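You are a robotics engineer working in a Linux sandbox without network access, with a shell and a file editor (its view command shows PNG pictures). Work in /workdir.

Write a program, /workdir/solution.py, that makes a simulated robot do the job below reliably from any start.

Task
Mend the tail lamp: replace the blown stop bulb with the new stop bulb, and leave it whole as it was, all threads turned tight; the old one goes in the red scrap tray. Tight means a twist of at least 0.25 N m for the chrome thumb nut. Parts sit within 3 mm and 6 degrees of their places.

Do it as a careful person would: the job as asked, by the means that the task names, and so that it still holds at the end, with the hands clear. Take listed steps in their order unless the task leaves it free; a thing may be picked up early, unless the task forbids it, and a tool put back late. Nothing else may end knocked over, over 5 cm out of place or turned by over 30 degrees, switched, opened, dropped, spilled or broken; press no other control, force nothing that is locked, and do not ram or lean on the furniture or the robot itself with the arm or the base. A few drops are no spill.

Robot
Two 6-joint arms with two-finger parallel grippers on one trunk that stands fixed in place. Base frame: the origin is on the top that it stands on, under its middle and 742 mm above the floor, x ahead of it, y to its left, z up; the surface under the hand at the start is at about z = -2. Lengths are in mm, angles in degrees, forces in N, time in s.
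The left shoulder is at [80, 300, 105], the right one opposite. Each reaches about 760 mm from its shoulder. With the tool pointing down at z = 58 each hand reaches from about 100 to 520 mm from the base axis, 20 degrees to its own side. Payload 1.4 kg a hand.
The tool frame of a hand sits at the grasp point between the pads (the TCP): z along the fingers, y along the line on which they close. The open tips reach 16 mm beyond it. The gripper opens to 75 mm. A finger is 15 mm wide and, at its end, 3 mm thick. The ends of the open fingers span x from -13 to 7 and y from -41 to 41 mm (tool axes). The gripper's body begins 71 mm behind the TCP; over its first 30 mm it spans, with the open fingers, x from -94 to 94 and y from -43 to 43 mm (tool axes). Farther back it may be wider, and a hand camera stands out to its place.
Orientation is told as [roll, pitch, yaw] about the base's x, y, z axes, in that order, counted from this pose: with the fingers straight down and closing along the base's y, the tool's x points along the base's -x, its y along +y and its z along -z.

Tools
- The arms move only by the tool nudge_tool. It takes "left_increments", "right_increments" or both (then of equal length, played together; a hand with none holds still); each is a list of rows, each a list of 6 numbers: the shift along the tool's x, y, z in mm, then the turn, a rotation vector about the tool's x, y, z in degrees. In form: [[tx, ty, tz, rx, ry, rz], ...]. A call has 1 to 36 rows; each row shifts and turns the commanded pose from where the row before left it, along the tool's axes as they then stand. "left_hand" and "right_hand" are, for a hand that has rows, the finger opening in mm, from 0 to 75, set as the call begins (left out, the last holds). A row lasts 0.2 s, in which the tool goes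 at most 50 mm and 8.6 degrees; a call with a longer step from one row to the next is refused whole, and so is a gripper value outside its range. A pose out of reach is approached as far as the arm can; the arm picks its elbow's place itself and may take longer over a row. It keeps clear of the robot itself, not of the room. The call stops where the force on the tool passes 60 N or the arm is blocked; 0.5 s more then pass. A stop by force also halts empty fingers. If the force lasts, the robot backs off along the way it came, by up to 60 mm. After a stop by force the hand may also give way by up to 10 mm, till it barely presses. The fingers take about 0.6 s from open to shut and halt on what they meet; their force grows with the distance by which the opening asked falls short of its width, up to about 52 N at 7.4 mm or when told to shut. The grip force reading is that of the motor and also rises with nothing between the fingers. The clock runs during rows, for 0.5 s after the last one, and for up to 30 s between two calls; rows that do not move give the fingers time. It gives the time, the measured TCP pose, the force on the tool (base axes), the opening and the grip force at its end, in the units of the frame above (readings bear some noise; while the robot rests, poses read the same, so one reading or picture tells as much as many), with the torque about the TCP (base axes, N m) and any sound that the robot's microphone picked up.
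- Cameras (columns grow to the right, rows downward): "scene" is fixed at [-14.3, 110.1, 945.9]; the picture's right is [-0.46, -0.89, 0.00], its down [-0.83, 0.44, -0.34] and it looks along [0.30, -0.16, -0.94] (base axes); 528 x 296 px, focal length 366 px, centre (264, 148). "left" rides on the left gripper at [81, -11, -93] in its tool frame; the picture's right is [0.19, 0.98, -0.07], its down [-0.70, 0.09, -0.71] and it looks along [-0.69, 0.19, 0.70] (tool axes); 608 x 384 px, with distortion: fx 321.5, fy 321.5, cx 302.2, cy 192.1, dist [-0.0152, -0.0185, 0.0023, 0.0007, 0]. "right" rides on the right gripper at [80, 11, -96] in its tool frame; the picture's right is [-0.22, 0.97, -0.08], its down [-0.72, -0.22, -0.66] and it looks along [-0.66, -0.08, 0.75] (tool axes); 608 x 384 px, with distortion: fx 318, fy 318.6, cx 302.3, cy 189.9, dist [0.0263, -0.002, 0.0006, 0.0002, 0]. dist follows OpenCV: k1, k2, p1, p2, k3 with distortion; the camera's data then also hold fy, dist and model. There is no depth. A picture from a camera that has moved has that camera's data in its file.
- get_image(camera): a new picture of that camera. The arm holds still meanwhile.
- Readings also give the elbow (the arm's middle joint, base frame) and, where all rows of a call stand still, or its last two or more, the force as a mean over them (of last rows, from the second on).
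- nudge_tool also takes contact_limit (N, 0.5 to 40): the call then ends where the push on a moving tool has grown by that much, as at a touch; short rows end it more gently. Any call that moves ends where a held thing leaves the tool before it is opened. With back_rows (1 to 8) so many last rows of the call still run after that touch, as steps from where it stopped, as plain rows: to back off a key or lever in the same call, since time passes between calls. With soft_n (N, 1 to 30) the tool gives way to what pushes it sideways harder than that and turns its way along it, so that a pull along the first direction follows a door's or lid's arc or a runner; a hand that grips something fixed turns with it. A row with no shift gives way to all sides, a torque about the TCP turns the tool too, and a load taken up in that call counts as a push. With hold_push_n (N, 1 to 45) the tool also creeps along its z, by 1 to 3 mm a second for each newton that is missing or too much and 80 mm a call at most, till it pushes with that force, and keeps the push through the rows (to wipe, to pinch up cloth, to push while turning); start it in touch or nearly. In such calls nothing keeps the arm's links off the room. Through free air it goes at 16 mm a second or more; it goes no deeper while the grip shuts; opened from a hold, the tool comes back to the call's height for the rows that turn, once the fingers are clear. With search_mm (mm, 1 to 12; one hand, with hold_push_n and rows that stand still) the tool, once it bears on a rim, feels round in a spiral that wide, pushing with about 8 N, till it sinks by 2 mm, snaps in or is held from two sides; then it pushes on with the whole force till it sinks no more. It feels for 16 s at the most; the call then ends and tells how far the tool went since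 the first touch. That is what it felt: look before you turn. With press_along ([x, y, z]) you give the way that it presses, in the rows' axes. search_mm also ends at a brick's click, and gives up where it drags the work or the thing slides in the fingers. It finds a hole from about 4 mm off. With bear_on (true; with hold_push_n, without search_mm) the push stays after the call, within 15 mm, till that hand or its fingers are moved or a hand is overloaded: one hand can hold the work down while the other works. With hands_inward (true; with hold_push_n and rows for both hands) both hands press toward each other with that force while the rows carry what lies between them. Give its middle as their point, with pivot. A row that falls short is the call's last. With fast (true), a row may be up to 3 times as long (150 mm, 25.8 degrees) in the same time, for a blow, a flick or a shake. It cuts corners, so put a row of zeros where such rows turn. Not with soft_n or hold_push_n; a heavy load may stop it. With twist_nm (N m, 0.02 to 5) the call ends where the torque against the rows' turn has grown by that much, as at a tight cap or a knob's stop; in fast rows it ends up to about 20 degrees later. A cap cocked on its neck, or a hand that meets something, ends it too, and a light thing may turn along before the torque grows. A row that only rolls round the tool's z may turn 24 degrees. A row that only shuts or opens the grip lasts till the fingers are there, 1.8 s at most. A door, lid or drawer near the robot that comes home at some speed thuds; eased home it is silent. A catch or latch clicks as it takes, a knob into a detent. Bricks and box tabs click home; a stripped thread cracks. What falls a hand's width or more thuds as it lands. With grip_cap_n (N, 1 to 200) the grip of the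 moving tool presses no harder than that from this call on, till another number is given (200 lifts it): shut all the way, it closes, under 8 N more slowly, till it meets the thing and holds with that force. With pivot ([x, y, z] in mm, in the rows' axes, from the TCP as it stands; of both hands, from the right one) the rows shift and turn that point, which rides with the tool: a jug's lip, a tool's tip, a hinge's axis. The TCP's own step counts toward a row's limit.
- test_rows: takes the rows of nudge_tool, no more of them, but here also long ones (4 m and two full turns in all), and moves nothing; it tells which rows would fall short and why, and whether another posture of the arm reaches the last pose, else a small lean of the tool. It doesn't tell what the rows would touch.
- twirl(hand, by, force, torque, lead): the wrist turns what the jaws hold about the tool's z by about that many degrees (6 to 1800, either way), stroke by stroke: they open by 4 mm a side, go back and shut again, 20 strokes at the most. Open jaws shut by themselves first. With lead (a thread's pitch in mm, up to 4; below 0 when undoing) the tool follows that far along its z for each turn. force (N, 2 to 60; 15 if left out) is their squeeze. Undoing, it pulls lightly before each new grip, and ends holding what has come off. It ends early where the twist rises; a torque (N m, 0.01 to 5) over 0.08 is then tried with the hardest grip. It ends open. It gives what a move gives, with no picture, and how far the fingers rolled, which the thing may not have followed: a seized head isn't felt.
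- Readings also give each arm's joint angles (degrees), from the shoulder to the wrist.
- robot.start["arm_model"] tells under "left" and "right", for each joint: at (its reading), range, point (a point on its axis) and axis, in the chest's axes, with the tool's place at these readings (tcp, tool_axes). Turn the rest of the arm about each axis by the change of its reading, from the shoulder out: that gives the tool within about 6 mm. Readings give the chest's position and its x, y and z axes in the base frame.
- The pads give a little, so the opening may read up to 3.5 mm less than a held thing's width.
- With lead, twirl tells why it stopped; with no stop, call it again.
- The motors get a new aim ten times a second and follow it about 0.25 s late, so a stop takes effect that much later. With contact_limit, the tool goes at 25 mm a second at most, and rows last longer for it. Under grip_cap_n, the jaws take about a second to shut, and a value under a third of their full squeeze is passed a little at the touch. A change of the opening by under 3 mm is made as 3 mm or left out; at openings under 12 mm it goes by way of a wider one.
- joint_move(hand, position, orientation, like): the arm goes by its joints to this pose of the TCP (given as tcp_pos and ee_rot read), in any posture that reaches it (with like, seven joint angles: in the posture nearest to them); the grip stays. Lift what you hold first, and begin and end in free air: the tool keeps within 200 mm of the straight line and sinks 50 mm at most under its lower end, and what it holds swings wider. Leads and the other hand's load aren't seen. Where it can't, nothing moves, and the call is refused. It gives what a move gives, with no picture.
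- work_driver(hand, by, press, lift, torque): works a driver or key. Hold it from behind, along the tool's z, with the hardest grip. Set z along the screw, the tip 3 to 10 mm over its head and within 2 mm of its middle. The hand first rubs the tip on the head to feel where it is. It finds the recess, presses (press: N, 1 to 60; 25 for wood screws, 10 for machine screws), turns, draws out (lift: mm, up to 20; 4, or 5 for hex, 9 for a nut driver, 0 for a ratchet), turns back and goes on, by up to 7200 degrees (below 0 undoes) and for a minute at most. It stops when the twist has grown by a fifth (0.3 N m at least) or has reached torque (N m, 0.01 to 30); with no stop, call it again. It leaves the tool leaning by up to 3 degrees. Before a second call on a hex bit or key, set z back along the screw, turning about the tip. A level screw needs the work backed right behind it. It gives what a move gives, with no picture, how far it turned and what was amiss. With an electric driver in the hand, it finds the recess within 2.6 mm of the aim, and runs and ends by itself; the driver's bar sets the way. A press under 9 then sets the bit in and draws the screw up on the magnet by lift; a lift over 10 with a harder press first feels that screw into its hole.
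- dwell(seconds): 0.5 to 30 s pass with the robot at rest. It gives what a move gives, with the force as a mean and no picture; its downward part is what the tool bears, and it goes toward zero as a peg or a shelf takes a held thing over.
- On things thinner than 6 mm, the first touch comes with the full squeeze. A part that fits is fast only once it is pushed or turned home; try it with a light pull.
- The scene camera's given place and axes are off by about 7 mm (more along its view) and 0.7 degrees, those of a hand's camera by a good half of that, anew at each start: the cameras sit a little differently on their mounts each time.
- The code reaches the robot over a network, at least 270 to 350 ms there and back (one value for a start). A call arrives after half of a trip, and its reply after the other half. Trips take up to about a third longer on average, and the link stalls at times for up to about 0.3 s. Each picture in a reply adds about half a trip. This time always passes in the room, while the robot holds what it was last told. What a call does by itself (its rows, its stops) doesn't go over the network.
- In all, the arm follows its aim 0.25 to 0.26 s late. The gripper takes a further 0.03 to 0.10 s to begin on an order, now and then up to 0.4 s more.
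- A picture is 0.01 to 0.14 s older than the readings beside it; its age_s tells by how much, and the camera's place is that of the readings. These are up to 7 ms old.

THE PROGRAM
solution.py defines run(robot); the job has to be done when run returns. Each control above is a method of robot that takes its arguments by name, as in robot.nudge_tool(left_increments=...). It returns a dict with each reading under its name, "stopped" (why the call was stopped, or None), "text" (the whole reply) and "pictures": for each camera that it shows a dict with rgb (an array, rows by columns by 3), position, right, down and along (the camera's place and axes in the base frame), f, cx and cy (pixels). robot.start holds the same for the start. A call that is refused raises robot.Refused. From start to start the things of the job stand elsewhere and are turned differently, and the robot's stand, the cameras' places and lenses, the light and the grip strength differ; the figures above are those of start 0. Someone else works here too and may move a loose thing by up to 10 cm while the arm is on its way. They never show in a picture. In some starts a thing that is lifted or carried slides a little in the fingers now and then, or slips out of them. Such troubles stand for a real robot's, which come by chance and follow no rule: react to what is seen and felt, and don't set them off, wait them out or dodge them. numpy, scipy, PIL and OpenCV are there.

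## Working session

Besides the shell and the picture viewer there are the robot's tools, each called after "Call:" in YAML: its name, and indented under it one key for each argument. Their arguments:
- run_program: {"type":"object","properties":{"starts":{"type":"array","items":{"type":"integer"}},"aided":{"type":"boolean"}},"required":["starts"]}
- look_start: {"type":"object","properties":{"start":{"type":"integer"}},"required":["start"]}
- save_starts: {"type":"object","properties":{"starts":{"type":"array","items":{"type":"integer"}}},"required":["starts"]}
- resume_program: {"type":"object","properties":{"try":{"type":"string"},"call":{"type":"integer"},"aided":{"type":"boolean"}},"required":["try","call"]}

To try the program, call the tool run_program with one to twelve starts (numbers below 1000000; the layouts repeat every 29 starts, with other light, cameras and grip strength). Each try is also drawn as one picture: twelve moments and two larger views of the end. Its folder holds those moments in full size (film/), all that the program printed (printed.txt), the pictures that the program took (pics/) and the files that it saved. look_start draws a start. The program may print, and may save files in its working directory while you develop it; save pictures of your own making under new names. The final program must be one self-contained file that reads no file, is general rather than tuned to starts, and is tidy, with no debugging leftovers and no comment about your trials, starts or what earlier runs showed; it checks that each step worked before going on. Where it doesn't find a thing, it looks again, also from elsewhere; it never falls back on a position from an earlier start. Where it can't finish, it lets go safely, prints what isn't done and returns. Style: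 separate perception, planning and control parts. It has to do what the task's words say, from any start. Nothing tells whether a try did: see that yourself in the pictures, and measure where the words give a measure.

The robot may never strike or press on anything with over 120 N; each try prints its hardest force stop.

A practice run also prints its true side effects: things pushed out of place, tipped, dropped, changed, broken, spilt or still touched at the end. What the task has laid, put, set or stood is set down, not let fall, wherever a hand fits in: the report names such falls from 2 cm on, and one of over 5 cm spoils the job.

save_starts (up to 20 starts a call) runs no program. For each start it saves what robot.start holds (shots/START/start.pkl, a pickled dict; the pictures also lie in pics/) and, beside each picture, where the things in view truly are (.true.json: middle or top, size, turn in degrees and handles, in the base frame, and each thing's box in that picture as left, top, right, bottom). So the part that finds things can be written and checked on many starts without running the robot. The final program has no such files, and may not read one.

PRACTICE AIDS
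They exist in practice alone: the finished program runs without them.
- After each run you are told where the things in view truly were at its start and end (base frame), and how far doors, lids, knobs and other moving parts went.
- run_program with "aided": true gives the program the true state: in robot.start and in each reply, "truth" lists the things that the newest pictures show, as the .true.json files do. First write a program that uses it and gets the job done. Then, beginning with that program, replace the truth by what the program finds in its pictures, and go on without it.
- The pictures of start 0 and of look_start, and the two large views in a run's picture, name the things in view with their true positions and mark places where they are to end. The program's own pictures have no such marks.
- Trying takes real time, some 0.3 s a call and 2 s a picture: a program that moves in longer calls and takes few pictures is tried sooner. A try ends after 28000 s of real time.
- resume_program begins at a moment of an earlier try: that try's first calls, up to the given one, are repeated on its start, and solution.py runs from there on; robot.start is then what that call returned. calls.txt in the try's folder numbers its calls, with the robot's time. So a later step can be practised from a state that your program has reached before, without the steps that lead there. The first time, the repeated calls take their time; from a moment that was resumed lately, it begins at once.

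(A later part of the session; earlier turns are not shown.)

```bash
cd /workdir && awk '/#338 /{on=1} /#362 /{on=0} on' runs/038_start242/trace.txt | grep -v "get_i\|^sight" | cut -c1-260; grep ">>" runs/038_start242/trace.txt | grep -v "as much as was asked\|torque grew" | cut -c1-330;  echo; awk '/#526 /{on=1} /#546 /{on=0} on' runs/038_start232/trace.txt | grep -v "get_i\|^sight" | cut -c1-170
```

```text
  #338 nudge right=3 t=919.7 [168.4 -15.7  15.7] [-1.8 -1.5 77.8] [ 0.4  1.3 -1. ] w 71.1 0.1 
  settled [-0.03  0.18 -0.4  -0.03 -0.18  0.  ]
  #339 nudge grip_cap_n=40.0 right=4 right_hand=0.0 t=921.9 [168.2 -15.4  15.9] [-1.7 -1.6 77.6] [0.7 2.4 0.2] w 54.5 38.8 
  #340 nudge right=14 t=925.4 [169.3 -16.8  60. ] [-1.7 -1.4 77.6] [-0.2 -1.2 -1.2] w 39.1 0.0 >> stopped in row 14 (right hand): the held thing left the tool; the commanded pose is now the measured one
  #341 nudge right=1 t=926.5 [168.7 -16.4  60. ] [-1.7 -1.5 77.4] [0.2 0.3 0.5] w 0.0 39.4 
TROUBLE 341 the surround slipped out of the fingers
  #342 nudge right=7 right_hand=75.0 t=929.5 [165.  -23.  221.8] [ -2.7 -18.5  77.7] [ 0.3 -0.5 -1.4] w 75.0 0.1 
  #343 nudge right=15 right_hand=75.0 t=933.5 [135.7  36.1 245.9] [ 19.1   4.1 -32. ] [0.1 2.2 1. ] w 75.0 0.1 
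  #344 nudge right=6 right_hand=75.0 t=935.6 [123.5  -8.  142.5] [  9.4   0.5 -33. ] [1.1 1.8 1.3] w 75.0 0.1 
  #346 nudge right=5 right_hand=75.0 t=939.4 [124.7  -9.1 247.4] [ 18.3   3.6 -32.9] [ 1.2 -0.5 -2.3] w 75.0 0.1 
  #347 nudge right=15 right_hand=75.0 t=943.2 [150.2 -73.7 247.2] [ -1.8 -20.1  71. ] [ 0.1 -0.5 -1.6] w 75.0 0.0 
  #348 nudge right=5 right_hand=75.0 t=945.1 [148.9 -70.9 142.4] [ -1.8 -10.4  71.2] [ 0.7 -0.2  1.3] w 75.0 0.0 
  #350 nudge right=10 right_hand=75.0 t=949.3 [196.1 -57.7 141.9] [-10.1  -1.7 141. ] [-0.6 -0.6  0.2] w 75.0 0.1 
inseat surround 345 m0.46/171  [-0.02 -0.25 -7.1   1.52 -0.11 -0.  ]  ERR [118.1 -55.9  44.1] ttilt 0
inseat surround 349 m0.55/118  [ 1.63  0.43 -5.77  2.11  0.49  0.26]  ERR [118.3 -57.7  45.4] ttilt 0
inseat surround 351 m0.47/108  [ 0.34  2.07 -5.73  0.48 -1.2  -1.33]  ERR [120.4 -56.8  45.5] ttilt 0
hunt surround [345, 349, 351] [ 213.1 -104.4   61.7] tilt 38.5 yaw -103.0  ERR [ 55.4 -93.5  61.3] ttilt 0 178 s; truth [(array([160., -12.,   4.]), 0)]
TROUBLE 351 the surround can't be reached
TROUBLE 351 the surround can't be reached
TROUBLE 351 the surround can't be reached
TROUBLE 351 the surround can't be reached
  #352 nudge right=26 right_hand=75.0 t=985.8 [191.  -87.6 140.9] [  9.9   0.7 -53.7] [0.9 0.2 0.7] w 75.0 0.1 
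  #354 nudge right=15 right_hand=75.0 t=991.3 [ 190.  -157.6  131.9] [-1.7 -9.3 50.4] [-0.2 -0.9 -1. ] w 75.0 0.1 
  #356 nudge right=10 right_hand=75.0 t=995.9 [ 238.2 -160.4  138.2] [ -9.4  -1.6 120.6] [0.5 0.  0.2] w 75.0 0.1 
inseat surround 353 m0.50/195  [-0.24  0.21 -3.59  3.75 -0.03  0.05]  ERR [118.4 -55.8  47.6] ttilt 0
inseat surround 355 m0.45/190  [ 0.01 -0.05 -4.22  1.82  0.1   0.15]  ERR [118.3 -56.   47. ] ttilt 0
inseat surround 357 m0.20/168 NO [-0.41 -2.31  3.42  0.03 -0.24 -1.07]  ERR [116.3 -55.1  54.6] ttilt 0
hunt surround [353, 355, 357] None  195 s; truth [(array([160., -12.,   4.]), 0)]
  #358 nudge right=10 right_hand=75.0 t=1029.2 [ 188.  -155.6   97.7] [-1.9 -9.7 52.1] [ 0.1 -0.2  0.9] w 75.0 0.0 
confirm surround 359 m0.79 score 0.8 [160.4 -12.6   0.7] tilt 0.2 yaw -102.6  ERR [ 0.1 -1.   1.2] ttilt 0
  #360 nudge right=13 right_hand=75.0 t=1036.2 [210.2 -74.2 137.3] [-10.2  -1.5 140.3] [-0.6 -2.5 -0.9] w 75.0 0.0 
confirm surround 361 m0.14 score 0 NO 
  #214 nudge right=12 t=634.3 [ 277.8 -116.2   95.9] [  1.4  -2.4 -57.4] [-0.6  0.5 -1.9] w 21.4 24.5 >> heard: pop
  #296 nudge right=7 t=833.0 [ 277.1 -114.    61.5] [  2.   -1.1 -57.6] [ 0.5 -3.4 22.5] w 21.4 38.7 >> heard: snap
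  #340 nudge right=14 t=925.4 [169.3 -16.8  60. ] [-1.7 -1.4 77.6] [-0.2 -1.2 -1.2] w 39.1 0.0 >> stopped in row 14 (right hand): the held thing left the tool; the commanded pose is now the measured one
  #406 nudge right=10 t=1138.8 [ 215.5 -205.3   64.3] [  1.5   9.5 -89. ] [-2.8 -3.1  5.9] w 37.5 0.1 >> stops so far: 1, the hardest at 66 N / stopped in row 7 (right hand): the force on the tool passed its limit at 66 N (the readings are from after the stop); the commanded pose is now the measured one
  #407 nudge right=12 t=1142.0 [ 226.  -205.5   37. ] [  2.6   7.5 -88.6] [ 0.1 -0.1  1.3] w 37.7 0.1 >> stops so far: 1, the hardest at 66 N
  #408 nudge contact_limit=10 right=6 t=1144.0 [ 219.6 -205.1    9. ] [  1.4   7.4 -88.7] [-0.9 -1.2  6. ] w 37.7 0.1 >> stops so far: 1, the hardest at 66 N
  #409 nudge right=2 t=1145.3 [ 219.6 -205.6    9. ] [  1.3   7.5 -88.9] [-0.6  2.   3.7] w 37.7 0.0 >> stops so far: 1, the hardest at 66 N
  #410 nudge right=2 t=1146.7 [ 219.5 -205.8    9.2] [  1.4   7.9 -88.7] [1.  0.4 0.9] w 37.7 0.2 >> stops so far: 1, the hardest at 66 N
  #411 nudge right=2 t=1147.9 [ 218.5 -205.1    8.9] [  1.3   7.8 -88.7] [2.6 0.1 1. ] w 37.7 0.0 >> stops so far: 1, the hardest at 66 N
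  #412 nudge right=2 t=1149.2 [ 217.6 -205.9    9.1] [  1.1   7.4 -88.8] [ 0.7 -0.3  0. ] w 37.7 0.2 >> stops so far: 1, the hardest at 66 N
  #413 nudge grip_cap_n=30.0 right=4 right_hand=0.0 t=1151.5 [ 216.9 -206.8    9.3] [  1.1   7.1 -88.7] [ 1.3  0.4 -0.2] w 22.3 28.7 >> stops so far: 1, the hardest at 66 N
  #414 nudge right=10 t=1154.3 [ 212.6 -208.2   35.7] [ -0.5   6.8 -89. ] [ 0.7  0.3 -1.1] w 22.3 28.7 >> stops so far: 1, the hardest at 66 N
  #415 nudge right=1 t=1155.3 [ 214.5 -207.4   38.4] [  0.5   6.9 -88.3] [ 0.1 -0.4 -2.9] w 22.3 29.1 >> stops so far: 1, the hardest at 66 N
  #417 nudge right=8 t=1161.5 [ 190.3 -275.8   93.2] [ -8.8  -8.3 -39.9] [-0.9 -0.2 -2.2] w 22.3 28.6 >> stops so far: 1, the hardest at 66 N
  #418 nudge right=7 t=1163.7 [ 254.8 -192.6   96.4] [  0.    6.5 -71.5] [-1.2 -0.1 -0.8] w 22.3 28.9 >> stops so far: 1, the hardest at 66 N
  #420 nudge right=4 t=1167.5 [ 262.3 -187.2   98.3] [  1.4   6.7 -72. ] [-1.4 -0.3 -2. ] w 22.3 28.4 >> stops so far: 1, the hardest at 66 N
  #421 nudge right=4 t=1169.2 [ 260.9 -188.2   97.8] [  1.3   6.7 -72.1] [1.9 0.1 0.7] w 22.3 29.0 >> stops so far: 1, the hardest at 66 N
  #422 nudge right=2 t=1170.4 [ 260.9 -189.6   97.7] [  1.2   6.4 -71.9] [ 1.9 -0.5 -0.6] w 22.3 28.8 >> stops so far: 1, the hardest at 66 N
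  #423 nudge right=6 t=1172.5 [ 260.9 -189.    83.6] [  1.    6.4 -71.9] [ 0.1 -0.3  0.5] w 22.3 29.2 >> stops so far: 1, the hardest at 66 N
  #425 nudge right=2 t=1175.8 [ 260.2 -189.7   81.6] [  1.1   5.9 -72.2] [ 1.6 -0.9 -0.1] w 22.3 28.3 >> stops so far: 1, the hardest at 66 N
  #426 nudge right=2 t=1177.0 [ 260.4 -189.1   81.6] [  1.2   5.9 -72.1] [ 0.6  0.2 -0.2] w 22.3 29.0 >> stops so far: 1, the hardest at 66 N
  #427 nudge right=2 t=1178.3 [ 260.6 -189.6   81.5] [  1.2   5.9 -72.2] [ 0.6  0.5 -0.2] w 22.3 28.6 >> stops so far: 1, the hardest at 66 N
  #428 nudge right=2 t=1179.5 [ 261.8 -188.7   81.4] [  1.4   5.7 -72.1] [ 0.6 -0.1 -0.7] w 22.3 28.5 >> stops so far: 1, the hardest at 66 N
  #429 nudge right=2 t=1180.8 [ 261.3 -189.2   81.8] [  1.4   5.7 -72.2] [ 1.3  0.2 -0.2] w 22.3 29.4 >> stops so far: 1, the hardest at 66 N
  #430 nudge right=6 t=1182.8 [ 260.2 -189.4   73.1] [ -0.8   6.  -72.3] [-0.5  0.1  1.2] w 22.3 29.2 >> stops so far: 1, the hardest at 66 N
  #431 nudge right=6 t=1184.8 [ 260.1 -189.    72.8] [  1.2   5.7 -72.5] [ 2.1 -1.2  5.2] w 22.3 28.9 >> stops so far: 1, the hardest at 66 N
  #432 nudge right=2 t=1186.1 [ 260.  -189.1   73. ] [  1.1   5.8 -72.6] [ 0.2 -2.5  1.2] w 22.3 29.2 >> stops so far: 1, the hardest at 66 N
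  #433 nudge right=1 right_hand=37.85 t=1187.3 [ 260.  -189.1   73. ] [  1.1   5.8 -72.7] [ 0.1 -0.7 -1.3] w 38.2 0.0 >> stops so far: 1, the hardest at 66 N
  #434 nudge right=7 t=1189.6 [ 259.4 -190.   102.5] [  1.    5.8 -72.8] [ 0.  -0.1 -1.3] w 38.2 0.0 >> stops so far: 1, the hardest at 66 N
  #436 nudge right=27 right_hand=37.85 t=1198.2 [ 263.7 -183.6  135.8] [ -1.7   1.5 127.2] [-0.9 -1.  -2. ] w 38.2 0.1 >> stops so far: 1, the hardest at 66 N
  #437 nudge right=2 right_hand=37.85 t=1199.5 [ 265.8 -180.8  110.1] [ -1.9   1.5 127.2] [ 0.6 -0.3  0.2] w 38.2 0.0 >> stops so far: 1, the hardest at 66 N
  #439 nudge right=4 t=1203.0 [ 263.7 -183.4  102.7] [ -0.5   1.9 128.1] [-0.4 -1.2  0.5] w 38.2 0.1 >> stops so far: 1, the hardest at 66 N
  #440 nudge right=4 t=1204.6 [ 262.8 -184.1  104. ] [ -0.6   2.1 128. ] [ 2.4  1.3 -0.7] w 38.2 0.1 >> stops so far: 1, the hardest at 66 N
  #441 nudge right=3 t=1206.0 [ 263.3 -183.9  104.4] [ -0.7   1.8 127.7] [-1.1 -1.8 -1.3] w 38.2 0.1 >> stops so far: 1, the hardest at 66 N
  #442 nudge contact_limit=10 right=7 t=1208.3 [ 265.2 -181.9   79.5] [ -0.9   1.8 127.7] [1.  1.3 1.6] w 38.2 0.0 >> stops so far: 1, the hardest at 66 N
  #443 nudge grip_cap_n=30.0 right=4 right_hand=0.0 t=1210.5 [ 263.2 -183.2   79.3] [ -0.3   1.9 127.7] [-0.9 -1.   1. ] w 22.8 28.0 >> stops so far: 1, the hardest at 66 N
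  #444 nudge twist_nm=0.2 right=28 t=1219.0 [ 260.  -187.3   74.6] [  1.4  -2.7 -72. ] [ 4.5  1.  -0.5] w 22.8 28.0 >> stops so far: 1, the hardest at 66 N
  #445 nudge right=1 right_hand=37.84 t=1220.4 [ 259.9 -187.3   74.5] [  1.3  -2.6 -72. ] [2.2 0.2 0.5] w 37.7 0.1 >> stops so far: 1, the hardest at 66 N
  #446 nudge right=29 t=1227.0 [ 262.7 -183.6   79.8] [ -0.6   1.8 127.7] [2.  3.9 0.8] w 37.7 0.1 >> stops so far: 1, the hardest at 66 N
  #447 nudge right=2 t=1228.3 [ 263.2 -182.8   79.2] [ -0.9   1.8 128. ] [ 1.6 -0.1  0.5] w 37.7 0.0 >> stops so far: 1, the hardest at 66 N
  #448 nudge grip_cap_n=30.0 right=4 right_hand=0.0 t=1230.5 [ 263.1 -183.2   78.9] [ -0.9   1.8 128.1] [0.4 0.8 0.2] w 22.8 29.3 >> stops so far: 1, the hardest at 66 N
  #449 nudge twist_nm=0.2 right=29 t=1237.2 [ 260.8 -188.3   74.4] [  1.2  -2.5 -72.1] [3.1 1.7 0. ] w 22.8 30.0 >> stops so far: 1, the hardest at 66 N
  #450 nudge right=1 right_hand=37.84 t=1238.4 [ 259.3 -188.7   75.4] [  1.4  -2.5 -72.3] [-0.1 -0.4 -0.5] w 37.7 0.0 >> stops so far: 1, the hardest at 66 N
  #451 nudge right=29 t=1245.1 [ 263.7 -182.3   79.3] [ -0.9   1.8 127.9] [2.8 2.6 0. ] w 37.7 0.1 >> stops so far: 1, the hardest at 66 N
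  #452 nudge grip_cap_n=30.0 right=4 right_hand=0.0 t=1247.3 [ 262.8 -183.    79.1] [ -0.9   1.7 128.1] [1.2 0.6 0.2] w 22.3 29.1 >> stops so far: 1, the hardest at 66 N
  #453 nudge twist_nm=0.2 right=29 t=1255.3 [ 260.3 -187.8   74.5] [  1.4  -2.5 -72.1] [1.1 0.5 0. ] w 22.3 29.7 >> stops so far: 1, the hardest at 66 N
  #454 nudge right=1 right_hand=37.84 t=1256.6 [ 260.1 -188.1   74.5] [  1.3  -2.5 -72.2] [1.2 1.7 0.1] w 38.2 0.0 >> stops so far: 1, the hardest at 66 N
  #455 nudge right=29 t=1263.2 [ 264.3 -183.1   78.6] [ -0.8   1.7 127.6] [1.3 0.5 0.7] w 38.2 0.0 >> stops so far: 1, the hardest at 66 N
  #456 nudge grip_cap_n=30.0 right=4 right_hand=0.0 t=1265.6 [ 263.5 -183.8   78.6] [ -0.8   1.8 127.6] [ 2.4  0.7 -0.5] w 22.8 29.6 >> stops so far: 1, the hardest at 66 N
  #457 nudge twist_nm=0.2 right=28 t=1273.4 [ 259.8 -186.3   74.1] [  1.3  -2.3 -72.1] [3.6 0.8 1.5] w 22.8 29.4 >> stops so far: 1, the hardest at 66 N
  #458 nudge right=1 right_hand=37.84 t=1274.6 [ 260.2 -186.8   74. ] [  1.3  -2.3 -72.2] [2.8 1.3 1. ] w 37.7 0.0 >> stops so far: 1, the hardest at 66 N
  #459 nudge right=29 t=1281.3 [ 263.1 -181.9   77.7] [ -0.8   1.7 127.8] [2.  2.4 1.3] w 37.7 0.0 >> stops so far: 1, the hardest at 66 N
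  #460 nudge grip_cap_n=30.0 right=4 right_hand=0.0 t=1284.1 [ 262.5 -182.3   77.5] [ -0.7   1.8 128.2] [ 1.7 -0.1 -0.5] w 22.8 29.8 >> stops so far: 1, the hardest at 66 N
  #461 nudge twist_nm=0.2 right=29 t=1291.6 [ 260.6 -187.8   72.9] [  1.2  -3.  -72. ] [2.4 0.2 2.6] w 22.8 29.6 >> stops so far: 1, the hardest at 66 N
  #462 nudge right=1 right_hand=37.84 t=1292.9 [ 259.6 -188.3   72.8] [  1.  -3. -72.] [2.1 1.4 0.5] w 37.7 0.0 >> stops so far: 1, the hardest at 66 N
  #463 nudge right=29 t=1299.5 [ 262.2 -182.7   76.9] [ -0.7   1.6 127.9] [-0.3  0.1  0.3] w 37.7 0.0 >> stops so far: 1, the hardest at 66 N
  #464 nudge right=3 t=1301.0 [ 262.9 -183.1   76.9] [ -0.9   1.6 127.8] [ 0.1  0.7 -0.1] w 37.7 0.1 >> stops so far: 1, the hardest at 66 N
  #465 nudge grip_cap_n=30.0 right=4 right_hand=0.0 t=1303.2 [ 262.9 -183.    77. ] [ -1.1   1.8 127.9] [-0.3 -1.2  0.1] w 22.3 29.0 >> stops so far: 1, the hardest at 66 N
  #466 nudge twist_nm=0.2 right=28 t=1309.6 [ 260.2 -188.1   72.4] [  1.5  -2.7 -71.8] [ 2.8  2.  -0.5] w 22.3 29.0 >> stops so far: 1, the hardest at 66 N
  #467 nudge right=1 right_hand=37.84 t=1310.9 [ 259.1 -188.9   72.4] [  1.1  -2.7 -71.8] [ 0.7  1.6 -0.4] w 38.2 0.1 >> stops so far: 1, the hardest at 66 N
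  #468 nudge right=29 t=1317.5 [ 263.8 -182.2   76. ] [ -0.6   1.9 127.4] [ 1.4  1.6 -0.1] w 38.2 0.1 >> stops so far: 1, the hardest at 66 N
  #469 nudge grip_cap_n=30.0 right=4 right_hand=0.0 t=1319.9 [ 263.  -183.    76.5] [ -0.6   1.8 127.5] [1.2 2.1 0.6] w 22.8 29.7 >> stops so far: 1, the hardest at 66 N
  #470 nudge twist_nm=0.2 right=28 t=1330.4 [ 260.6 -188.2   71.5] [  1.5  -2.4 -72.3] [3.2 2.6 0. ] w 22.8 30.0 >> stops so far: 1, the hardest at 66 N
  #471 nudge right=1 right_hand=37.84 t=1331.6 [ 258.8 -188.3   71.6] [  1.1  -2.4 -72.2] [ 0.6  0.4 -0.6] w 37.7 0.1 >> stops so far: 1, the hardest at 66 N
  #472 nudge right=29 t=1338.3 [ 263.8 -181.7   77.9] [ -1.1   1.7 127.7] [1.6 0.5 1.1] w 37.7 0.0 >> stops so far: 1, the hardest at 66 N
  #473 nudge right=2 t=1339.5 [ 263.1 -183.4   76. ] [ -0.8   1.8 127.8] [ 0.9  1.1 -1. ] w 37.7 0.1 >> stops so far: 1, the hardest at 66 N
  #474 nudge grip_cap_n=30.0 right=4 right_hand=0.0 t=1341.8 [ 263.6 -184.    76. ] [ -0.8   1.8 127.8] [-0.2  1.   0.6] w 22.8 28.9 >> stops so far: 1, the hardest at 66 N
  #475 nudge twist_nm=0.2 right=28 t=1348.2 [ 260.4 -187.6   71.1] [  1.3  -2.5 -72.2] [2.6 2.2 0.9] w 22.5 28.7 >> stops so far: 1, the hardest at 66 N
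  #476 nudge right=1 right_hand=37.84 t=1349.5 [ 258.9 -188.1   71.4] [  1.2  -2.6 -72.4] [ 1.5  1.2 -0.2] w 37.5 0.1 >> stops so far: 1, the hardest at 66 N
  #477 nudge right=29 t=1356.1 [ 263.1 -183.1   75.4] [ -0.8   1.7 127.7] [2.4 2.4 0.7] w 37.5 0.0 >> stops so far: 1, the hardest at 66 N
  #478 nudge grip_cap_n=30.0 right=4 right_hand=0.0 t=1358.3 [ 262.9 -183.    75.4] [ -0.7   1.7 127.8] [0.1 1.2 0.4] w 22.3 29.5 >> stops so far: 1, the hardest at 66 N
  #479 nudge twist_nm=0.2 right=29 t=1367.8 [ 260.3 -187.7   70.9] [  1.3  -2.6 -71.9] [ 1.8  1.3 -0.4] w 22.3 29.0 >> stops so far: 1, the hardest at 66 N
  #480 nudge right=1 right_hand=37.84 t=1369.1 [ 259.1 -188.4   70.5] [  0.9  -2.6 -72. ] [2.3 1.4 0. ] w 38.4 0.1 >> stops so far: 1, the hardest at 66 N
  #481 nudge right=29 t=1375.7 [ 262.6 -183.2   76.5] [ -1.1   1.8 127.6] [ 1.1  1.1 -1.1] w 38.4 0.1 >> stops so far: 1, the hardest at 66 N
  #482 nudge right=3 t=1377.2 [ 263.5 -183.4   75.8] [ -1.    1.8 127.9] [-1.8 -1.5 -1. ] w 38.4 0.1 >> stops so far: 1, the hardest at 66 N
  #483 nudge grip_cap_n=30.0 right=4 right_hand=0.0 t=1379.4 [ 263.5 -183.4   75.4] [ -0.7   1.9 128. ] [-0.4  0.3  1.2] w 22.8 28.2 >> stops so far: 1, the hardest at 66 N
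  #485 nudge right=1 right_hand=37.84 t=1387.4 [ 261.1 -187.9   70.5] [  0.6  -2.8 -52. ] [0.1 0.5 0. ] w 37.7 0.0 >> stops so far: 1, the hardest at 66 N
  #486 nudge right=26 t=1393.4 [ 265.7 -181.3   75.7] [ -0.9   2.  128.8] [1.8 2.4 0.7] w 37.7 0.0 >> stops so far: 1, the hardest at 66 N
< truncated lines 111-114 >
....1 >> stops so far: 1, the hardest at 66 N
  #492 nudge right=6 t=1405.1 [ 261.5 -185.1  105.6] [ -0.8   1.8 128.5] [ 0.7 -0.4 -0.2] w 37.7 0.1 >> stops so far: 1, the hardest at 66 N
  #494 nudge right=24 t=1412.8 [ 154.3 -437.5  172.3] [  0.3  -2.9 -54.7] [-0.2  0.9 -1.4] w 37.7 0.0 >> stops so far: 1, the hardest at 66 N
  #495 nudge left=18 left_hand=75.0 t=1417.4 [288.2 129.   67.3] [  0.8  -5.5 -33.8] [ 2.8 -1.8  0.6] w 75.0 0.2 >> stops so far: 1, the hardest at 66 N
  #497 nudge left=10 left_hand=37.84 t=1422.5 [315.8 102.3  40.2] [ 3.1 -0.6 31.8] [-2.2  0.4  0. ] w 38.2 0.1 >> stops so far: 1, the hardest at 66 N
  #499 nudge left=2 t=1425.6 [314.6 102.4  40.8] [ 3.4 -0.5 32.8] [-0.8  0.   0.6] w 38.2 0.0 >> stops so far: 1, the hardest at 66 N
  #500 nudge contact_limit=10 left=7 t=1427.9 [315.4 102.5  11.3] [ 3.2 -0.6 33. ] [ 0.8 -0.7  1.4] w 38.2 0.0 >> stops so far: 1, the hardest at 66 N
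  #501 nudge grip_cap_n=30.0 left=4 left_hand=0.0 t=1430.2 [315.5 103.8   9.1] [ 3.6 -0.6 33. ] [-0.1  1.1  0.2] w 22.8 29.2 >> stops so far: 1, the hardest at 66 N
  #502 nudge left=11 t=1433.2 [314.6 104.6  34.7] [ 4.3 -0.2 32.9] [ 0.1 -0.7 -1. ] w 22.8 29.3 >> stops so far: 1, the hardest at 66 N
  #503 nudge left=1 t=1434.2 [316.2 104.8  39.2] [ 3.6 -0.7 33.1] [-0.1  0.1 -2.5] w 22.8 29.4 >> stops so far: 1, the hardest at 66 N
  #505 nudge left=26 t=1442.6 [319.   40.9 102.1] [  -3.     0.1 -159.3] [ 0.   1.6 -0.3] w 22.8 29.7 >> stops so far: 1, the hardest at 66 N
  #507 nudge left=2 t=1446.0 [317.6  38.6 101.3] [  -3.3   -1.6 -160.5] [ 0.6 -1.2 -1.5] w 22.8 29.3 >> stops so far: 1, the hardest at 66 N
  #508 nudge left=2 t=1447.2 [317.9  38.4 101.2] [  -3.2   -1.6 -160.5] [-1.2  0.7 -0.7] w 22.8 29.4 >> stops so far: 1, the hardest at 66 N
  #509 nudge left=2 t=1448.6 [317.9  39.   99.7] [  -3.4   -1.9 -160.4] [-0.2 -1.  -1.1] w 22.8 29.5 >> stops so far: 1, the hardest at 66 N
  #510 nudge left=5 t=1450.4 [317.7  38.6  86.6] [  -3.1   -1.9 -160.4] [-0.2 -1.2  0.2] w 22.8 29.7 >> stops so far: 1, the hardest at 66 N
  #512 nudge left=3 t=1454.0 [316.3  40.8  83. ] [  -4.    -2.4 -160.1] [-1.4  1.3 -0.5] w 22.8 29.4 >> stops so far: 1, the hardest at 66 N
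  #513 nudge left=4 t=1455.6 [318.7  39.6  83.7] [  -3.6   -2.5 -159.7] [-1.5  2.  -1.5] w 22.8 28.8 >> stops so far: 1, the hardest at 66 N
  #514 nudge left=2 t=1456.9 [319.1  38.1  83.6] [  -3.2   -2.4 -159.8] [-0.2  0.5  0.2] w 22.8 29.0 >> stops so far: 1, the hardest at 66 N
  #515 nudge left=2 t=1458.1 [317.7  39.4  83.8] [  -3.7   -2.5 -159.9] [-0.7  1.1 -0.6] w 22.8 29.5 >> stops so far: 1, the hardest at 66 N
  #516 nudge left=2 t=1459.4 [317.7  39.   83.9] [  -3.7   -2.5 -159.9] [-2.3  2.5 -0.9] w 22.8 29.8 >> stops so far: 1, the hardest at 66 N
  #517 nudge left=5 t=1461.2 [317.7  39.2  76. ] [  -4.9   -3.  -159.8] [-2.   2.4 -0.7] w 23.0 29.1 >> stops so far: 1, the hardest at 66 N
  #518 nudge left=6 t=1463.2 [317.2  39.   75. ] [  -3.1   -2.4 -159.8] [ 2.1 -2.1  3. ] w 22.8 29.0 >> stops so far: 1, the hardest at 66 N
  #519 nudge left=1 t=1464.3 [317.6  39.4  75. ] [  -3.1   -2.5 -159.8] [ 0.2 -0.8  1. ] w 22.8 29.1 >> stops so far: 1, the hardest at 66 N
  #520 nudge left=1 left_hand=37.84 t=1465.5 [317.6  39.5  75. ] [  -3.1   -2.5 -159.7] [ 0.5 -0.7  0.2] w 37.7 0.1 >> stops so far: 1, the hardest at 66 N
  #521 nudge left=7 t=1467.7 [317.8  40.5 103.6] [  -3.6   -2.6 -159.7] [ 0.6 -0.2 -1.2] w 37.7 0.2 >> stops so far: 1, the hardest at 66 N
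  #523 nudge left=26 left_hand=37.85 t=1476.2 [316.5  33.3 106.3] [ 2.3 -0.8 39.1] [-2.2  0.9 -0.6] w 37.7 0.0 >> stops so far: 1, the hardest at 66 N
  #525 nudge left=4 t=1479.9 [319.4  34.3 102.3] [ 3.  -0.8 40.1] [0.  1.1 0.1] w 37.7 0.1 >> stops so far: 1, the hardest at 66 N
  #526 nudge contact_limit=10 left=6 t=1482.0 [321.2  32.8  76.8] [ 2.8 -0.8 40. ] [ 2.1 -1.8  1.1] w 37.7 0.1 >> stops so far: 1, the hardest at 66 N
  #527 nudge left=3 t=1483.5 [319.8  34.2  73.3] [ 3.1 -0.8 40.1] [ 0.7 -1.3  0.1] w 37.7 0.1 >> stops so far: 1, the hardest at 66 N
  #528 nudge left=3 t=1484.9 [318.9  34.7  73.5] [ 3.4 -0.7 40.1] [-0.7 -0.2 -0.4] w 37.7 0.1 >> stops so far: 1, the hardest at 66 N
  #529 nudge left=2 t=1486.1 [319.1  34.2  75.4] [ 3.3 -0.7 40.1] [-1.  -0.6 -0.2] w 37.7 0.0 >> stops so far: 1, the hardest at 66 N
  #530 nudge grip_cap_n=30.0 left=4 left_hand=0.0 t=1488.3 [319.1  33.7  75.3] [ 3.2 -0.8 40. ] [-0.1 -1.7  0.1] w 22.5 27.5 >> stops so far: 1, the hardest at 66 N
  #531 nudge twist_nm=0.2 left=28 t=1494.8 [318.1  39.3  76.2] [  -3.     0.6 -159.5] [-1.2 -0.1  4.1] w 22.5 27.1 >> stops so far: 1, the hardest at 66 N
  #532 nudge left=1 t=1495.8 [317.9  39.4  76.4] [  -3.1    0.7 -159.5] [1.7 0.3 0.8] w 22.3 27.3 >> stops so far: 1, the hardest at 66 N
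  #533 nudge left=1 left_hand=37.85 t=1497.0 [317.3  40.2  76.5] [  -3.3    0.6 -159.4] [-0.3 -0.4  1.3] w 37.5 0.0 >> stops so far: 1, the hardest at 66 N
  #534 nudge left=29 t=1503.7 [318.8  34.6  72.3] [ 3.5 -0.7 40.3] [ 4.3 -3.1  0.3] w 37.5 0.0 >> stops so far: 1, the hardest at 66 N
  #535 nudge left=3 t=1505.1 [319.3  34.4  73.8] [ 3.1 -0.7 40.2] [ 0.9 -0.9 -0.2] w 37.5 0.1 >> stops so far: 1, the hardest at 66 N
  #536 nudge grip_cap_n=30.0 left=4 left_hand=0.0 t=1507.5 [319.5  34.2  74.2] [ 2.9 -0.8 40.2] [ 1.2 -2.  -0.3] w 22.3 29.4 >> stops so far: 1, the hardest at 66 N
  #537 nudge twist_nm=0.2 left=28 t=1514.1 [318.1  39.3  75.2] [  -2.9    0.8 -159.5] [ 2.  -3.1  3. ] w 22.3 28.8 >> stops so far: 1, the hardest at 66 N
  #538 nudge left=1 t=1515.1 [317.9  39.2  75.2] [  -2.9    0.8 -159.5] [ 2.4 -2.7  1.6] w 22.3 28.7 >> stops so far: 1, the hardest at 66 N
  #539 nudge left=1 left_hand=37.85 t=1516.3 [317.9  39.2  75.2] [  -2.9    0.8 -159.5] [ 1.6 -1.8  0.4] w 38.4 0.0 >> stops so far: 1, the hardest at 66 N
  #540 nudge left=29 t=1523.1 [319.2  34.6  72.4] [ 3.4 -0.7 40. ] [ 1.1 -0.8 -0.3] w 38.4 0.1 >> stops so far: 1, the hardest at 66 N
  #541 nudge left=2 t=1524.3 [319.1  34.4  74.3] [ 2.9 -0.8 40. ] [ 3.2 -2.4  0.2] w 38.4 0.0 >> stops so far: 1, the hardest at 66 N
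  #542 nudge grip_cap_n=30.0 left=4 left_hand=0.0 t=1526.5 [319.5  34.4  74.2] [ 2.8 -0.9 40.3] [ 3.1 -2.6  1.4] w 22.8 28.8 >> stops so far: 1, the hardest at 66 N
  #543 nudge twist_nm=0.2 left=29 t=1534.3 [317.4  39.   75.8] [  -3.2    0.5 -159.2] [ 1.3 -0.9 -0.5] w 22.8 28.5 >> stops so far: 1, the hardest at 66 N
  #544 nudge left=1 left_hand=37.85 t=1535.7 [317.   39.4  75.2] [  -3.1    0.5 -159.7] [ 1.  -2.5  0.2] w 37.7 0.0 >> stops so far: 1, the hardest at 66 N
  #545 nudge left=29 t=1542.3 [319.3  34.5  72.2] [ 3.2 -0.7 39.9] [ 2.4 -3.2  0.9] w 37.7 0.0 >> stops so far: 1, the hardest at 66 N
  #546 nudge left=2 t=1543.5 [319.1  34.6  72.2] [ 3.3 -0.7 39.9] [ 0.9 -1.4 -1. ] w 37.7 0.1 >> stops so far: 1, the hardest at 66 N
  #547 nudge left=2 t=1544.8 [319.5  34.   73.6] [ 3.  -0.7 40. ] [ 3.2 -3.7  0.2] w 37.7 0.0 >> stops so far: 1, the hardest at 66 N
  #548 nudge grip_cap_n=30.0 left=4 left_hand=0.0 t=1547.1 [319.4  33.9  73.5] [ 3.  -0.8 40.1] [ 0.7 -1.5  0.4] w 22.3 29.6 >> stops so far: 1, the hardest at 66 N
  #549 nudge twist_nm=0.2 left=29 t=1556.5 [318.1  39.3  75.1] [  -3.3    0.7 -159.4] [ 0.6 -3.6  1.2] w 22.3 29.0 >> stops so far: 1, the hardest at 66 N
  #550 nudge left=1 left_hand=37.85 t=1557.8 [317.7  38.7  74.7] [  -3.4    0.7 -160.1] [ 1.6 -2.3  0.2] w 38.4 0.2 >> stops so far: 1, the hardest at 66 N
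  #551 nudge left=29 t=1564.4 [319.1  34.7  71.9] [ 3.4 -0.6 39.9] [ 1.6 -1.4  0. ] w 38.4 0.1 >> stops so far: 1, the hardest at 66 N
  #552 nudge left=2 t=1565.6 [318.1  34.4  72.2] [ 3.1 -0.7 40. ] [ 1.4 -0.3 -0.9] w 38.4 0.1 >> stops so far: 1, the hardest at 66 N
  #553 nudge left=3 t=1567.0 [318.9  34.4  73.2] [ 2.9 -0.8 40.1] [-0.5 -0.3 -2. ] w 38.4 0.1 >> stops so far: 1, the hardest at 66 N
  #554 nudge grip_cap_n=30.0 left=4 left_hand=0.0 t=1569.3 [318.9  33.9  73.5] [ 2.8 -0.8 40.2] [-0.7 -0.4 -0.5] w 22.5 28.7 >> stops so far: 1, the hardest at 66 N
  #555 nudge twist_nm=0.2 left=29 t=1579.1 [318.4  39.6  75.1] [  -3.2    0.7 -159.4] [ 2.4 -3.7  0.2] w 22.5 28.2 >> stops so far: 1, the hardest at 66 N
  #556 nudge left=1 left_hand=37.85 t=1580.3 [318.4  39.1  75.5] [  -3.1    0.7 -159.6] [ 1.9 -2.3  1. ] w 37.5 0.0 >> stops so far: 1, the hardest at 66 N
  #557 nudge left=29 t=1587.0 [321.2  34.1  74.5] [ 2.5 -0.8 39.5] [ 3.  -3.1 -0.1] w 37.5 0.1 >> stops so far: 1, the hardest at 66 N
  #558 nudge left=2 t=1588.2 [319.9  33.2  74.3] [ 2.8 -0.9 40.1] [0.6 0.3 0.3] w 37.5 0.1 >> stops so far: 1, the hardest at 66 N
  #559 nudge left=2 t=1589.5 [319.7  35.   73.5] [ 3.  -0.8 40.2] [ 2.1 -1.6  0.6] w 37.5 0.1 >> stops so far: 1, the hardest at 66 N
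  #560 nudge grip_cap_n=30.0 left=4 left_hand=0.0 t=1591.8 [320.2  34.6  73.5] [ 2.9 -0.8 40.2] [ 2.  -2.1 -0.1] w 22.8 30.1 >> stops so far: 1, the hardest at 66 N
  #561 nudge twist_nm=0.2 left=28 t=1598.6 [317.2  38.8  75.3] [  -3.4    0.5 -158.7] [ 1.5 -0.3 -0.3] w 22.8 29.8 >> stops so far: 1, the hardest at 66 N
  #562 nudge left=1 left_hand=37.85 t=1599.8 [318.6  37.7  75.4] [  -3.     0.5 -159.3] [ 2.8 -2.9  0.2] w 37.7 0.0 >> stops so far: 1, the hardest at 66 N
  #563 nudge left=29 t=1606.5 [319.7  33.7  72.3] [ 3.  -1.  39.7] [-1.3  0.7 -0.8] w 37.7 0.1 >> stops so far: 1, the hardest at 66 N
  #564 nudge grip_cap_n=30.0 left=4 left_hand=0.0 t=1608.7 [320.2  34.4  72.3] [ 3.  -1.  39.9] [ 0.9 -1.5  0.5] w 22.3 28.6 >> stops so far: 1, the hardest at 66 N
  #565 nudge twist_nm=0.2 left=29 t=1617.8 [317.8  39.5  73.7] [  -3.2    0.4 -159.8] [ 1.1 -0.1  0.4] w 22.3 29.0 >> stops so far: 1, the hardest at 66 N
  #566 nudge left=1 left_hand=37.85 t=1619.0 [317.6  39.3  73.7] [  -3.2    0.4 -159.9] [ 2.5 -1.9  0.3] w 38.2 0.0 >> stops so far: 1, the hardest at 66 N
  #567 nudge left=29 t=1625.7 [320.1  34.2  71.9] [ 2.9 -0.9 39.5] [ 2.3 -1.  -0.1] w 38.2 0.1 >> stops so far: 1, the hardest at 66 N
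  #568 nudge grip_cap_n=30.0 left=4 left_hand=0.0 t=1627.9 [320.4  34.6  71.8] [ 3.  -1.  39.9] [ 1.3 -2.4 -0.1] w 22.8 27.6 >> stops so far: 1, the hardest at 66 N
  #569 nudge twist_nm=0.2 left=28 t=1637.2 [317.5  39.3  73.2] [  -3.3    0.3 -159.5] [-0.3 -2.5  1.1] w 22.8 27.3 >> stops so far: 1, the hardest at 66 N
  #570 nudge left=1 left_hand=37.85 t=1638.4 [317.5  39.2  73.1] [  -3.3    0.3 -159.6] [ 1.4 -2.3  0.2] w 37.7 0.2 >> stops so far: 1, the hardest at 66 N
  #571 nudge left=29 t=1645.2 [320.1  34.9  71.1] [ 2.9 -1.1 39.9] [ 5.2 -4.3  1.3] w 37.7 0.0 >> stops so far: 1, the hardest at 66 N
  #572 nudge grip_cap_n=30.0 left=4 left_hand=0.0 t=1647.4 [320.6  34.8  70.6] [ 2.8 -1.2 40.1] [ 0.9 -1.3 -0.1] w 22.8 29.9 >> stops so far: 1, the hardest at 66 N
  #573 nudge twist_nm=0.2 left=29 t=1657.2 [316.7  38.9  72. ] [  -3.2    0.4 -159.6] [ 1.7 -5.1  1.3] w 22.5 29.9 >> stops so far: 1, the hardest at 66 N
  #574 nudge left=1 left_hand=37.85 t=1658.5 [317.9  39.3  72. ] [  -3.3    0.5 -159.8] [ 1.  -1.9 -0.1] w 37.5 0.2 >> stops so far: 1, the hardest at 66 N
  #575 nudge left=29 t=1665.1 [320.1  33.5  70.8] [ 2.9 -1.1 39.7] [ 3.7 -3.4  0. ] w 37.5 0.1 >> stops so far: 1, the hardest at 66 N
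  #576 nudge grip_cap_n=30.0 left=4 left_hand=0.0 t=1667.4 [319.8  34.2  70.2] [ 3.1 -1.1 40. ] [ 1.2 -1.6  1. ] w 22.3 28.6 >> stops so far: 1, the hardest at 66 N
  #578 nudge left=1 left_hand=37.85 t=1677.3 [316.5  38.3  72.3] [  -2.7    1.  -144.8] [-1.2  0.2 -0.6] w 38.2 0.1 >> stops so far: 1, the hardest at 66 N
  #579 nudge left=27 t=1683.5 [320.8  32.2  68.8] [ 3.  -1.2 40.6] [ 5.8 -4.   1.9] w 38.2 0.1 >> stops so far: 1, the hardest at 66 N
  #580 nudge left=3 t=1685.0 [318.9  34.   69.1] [ 3.7 -0.5 40.6] [-1.2  0.8 -0.5] w 38.2 0.1 >> stops so far: 1, the hardest at 66 N
  #581 nudge left=2 t=1686.2 [319.3  33.9  71.5] [ 3.  -0.6 40.2] [ 1.8 -3.1 -0.8] w 38.2 0.1 >> stops so far: 1, the hardest at 66 N
  #582 nudge grip_cap_n=200.0 left=4 left_hand=0.0 t=1688.0 [319.2  33.8  71.4] [ 2.9 -0.7 40.2] [ 2.1 -3.5  0.9] w 22.3 50.8 >> stops so far: 1, the hardest at 66 N
  #584 nudge left=1 left_hand=37.85 t=1692.2 [318.1  32.9  71.9] [ 3.4  0.  34.1] [0.1 0.3 0.4] w 38.2 0.0 >> stops so far: 1, the hardest at 66 N
  #585 nudge left=3 t=1693.7 [319.7  33.2  70.7] [ 2.3 -0.7 40.3] [ 0.4 -0.1 -0.7] w 38.2 0.0 >> stops so far: 1, the hardest at 66 N
  #586 nudge left=5 t=1695.5 [319.4  34.9 100.4] [ 3.  -0.7 40.3] [-0.5  0.7 -0.8] w 38.2 0.1 >> stops so far: 1, the hardest at 66 N
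  #588 nudge left=23 t=1702.9 [152.3 437.5 173.9] [-0.5 -3.  55.8] [0.8 0.4 1.5] w 38.2 0.1 >> stops so far: 1, the hardest at 66 N

  #526 nudge right=3 right_hand=75.0 t=1466.8 [193.5  19.5 112. ] [ 1.2 -8.8 69.2] [0.3 0.2 0.7] w 74.8 0.0 
confirm nut at the amber end 527 m0.61 score 0.89 [218.3  61.2  -0.5] tilt 0.1 yaw 0.0  ERR [-0.1  1.3 -0.7] ttilt 0
carry nut at the amber end right 8.0 direct [218.3  61.2  19. ] tilt 0.1 yaw 150.0 0.5 s
  #528 nudge right=12 right_hand=38.12 t=1473.4 [214.7  72.1  51.1] [  0.4  -1.3 151.4] [ 0.1 -0.7  0.8] w 37.7 0.1 
confirm nut at the amber end 529 m0.54/78 score 0.71 [217.3  60.3   1. ] tilt 0.1 yaw 150.0 [-1.  -0.9  1.5]  ERR [-1.1  0.4  0.8] ttilt 0
  settled [ 0.16  1.18 -0.21 -0.14 -0.3  -0.22]
  #530 nudge contact_limit=10 right=7 t=1477.9 [214.5  72.   22. ] [  0.6  -1.4 151.8] [-0.1 -0.3  0.7] w 37.7 0.1 
  #531 nudge right=3 t=1479.5 [213.   70.8  18.5] [  0.7  -1.5 151.7] [ 0.1  1.4 -0.5] w 37.7 0.0 
  #532 nudge right=3 t=1480.9 [213.5  70.   18.8] [  0.9  -1.5 151.5] [-1.  -0.6 -0.7] w 37.7 0.0 
  #533 nudge right=3 t=1482.5 [213.9  70.2  18.8] [  0.8  -1.5 151.8] [ 0.5 -0.4 -1.6] w 37.7 0.0 
  #534 nudge right=2 t=1483.7 [213.7  70.9  19.3] [  0.8  -1.5 151.7] [ 0.9 -0.4  0.2] w 37.7 0.0 
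  settled [-0.03 -0.58 -2.03  0.28 -0.11  0.08]
  #535 nudge grip_cap_n=30.0 right=4 right_hand=0.0 t=1486.7 [214.1  70.9  19.7] [  0.7  -1.6 151.5] [ 0.3  0.4 -1.2] w 0.0 0.1 
  #536 nudge right=1 right_hand=38.12 t=1488.0 [214.   70.9  19.7] [  0.7  -1.6 151.5] [ 1.2  0.1 -1.1] w 37.9 0.0 
  #537 nudge right=5 t=1490.0 [214.1  70.2  46.5] [  0.8  -1.5 151.5] [-0.4 -1.3 -1.2] w 37.9 0.1 
TROUBLE 537 the fingers missed the nut at the amber end
  #538 nudge right=12 right_hand=75.0 t=1493.5 [192.   16.7 132.9] [ 1.3 -7.  69.6] [ 0.4  0.1 -1.7] w 75.0 0.0 
  #539 nudge right=2 right_hand=75.0 t=1494.7 [191.1  17.  107.6] [ 1.3 -7.2 69.4] [1.9 5.  2. ] w 75.0 0.0 
confirm nut at the amber end 540 m0.29 score 0 NO 
  #541 nudge right=2 t=1505.2 [190.4  16.2 134.5] [ 1.4 -7.2 69.6] [-0.8 -2.1 -1.3] w 75.0 0.0 
  #542 nudge right=26 t=1511.3 [ 159.2 -437.4  174.4] [  0.2  -3.1 -55. ] [ 1.7 -1.4  0.3] w 75.0 0.2 
  #543 nudge left=18 left_hand=75.0 t=1516.0 [262.2 107.5  72.4] [ -1.3  -3.9 -42.2] [-2.2  1.3 -0.8] w 74.5 0.1 
confirm nut at the amber end 544 m0.64 score 0.82 [310.4  39.3  -0.5] tilt 0.1 yaw 0.0  ERR [ 1.1  0.5 -0.7] ttilt 0
  #545 nudge left=6 left_hand=75.0 t=1527.2 [256.   76.8 104.2] [-3.  -3.5 -7.2] [-1.5  2.4 -2.2] w 74.5 0.1 
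```

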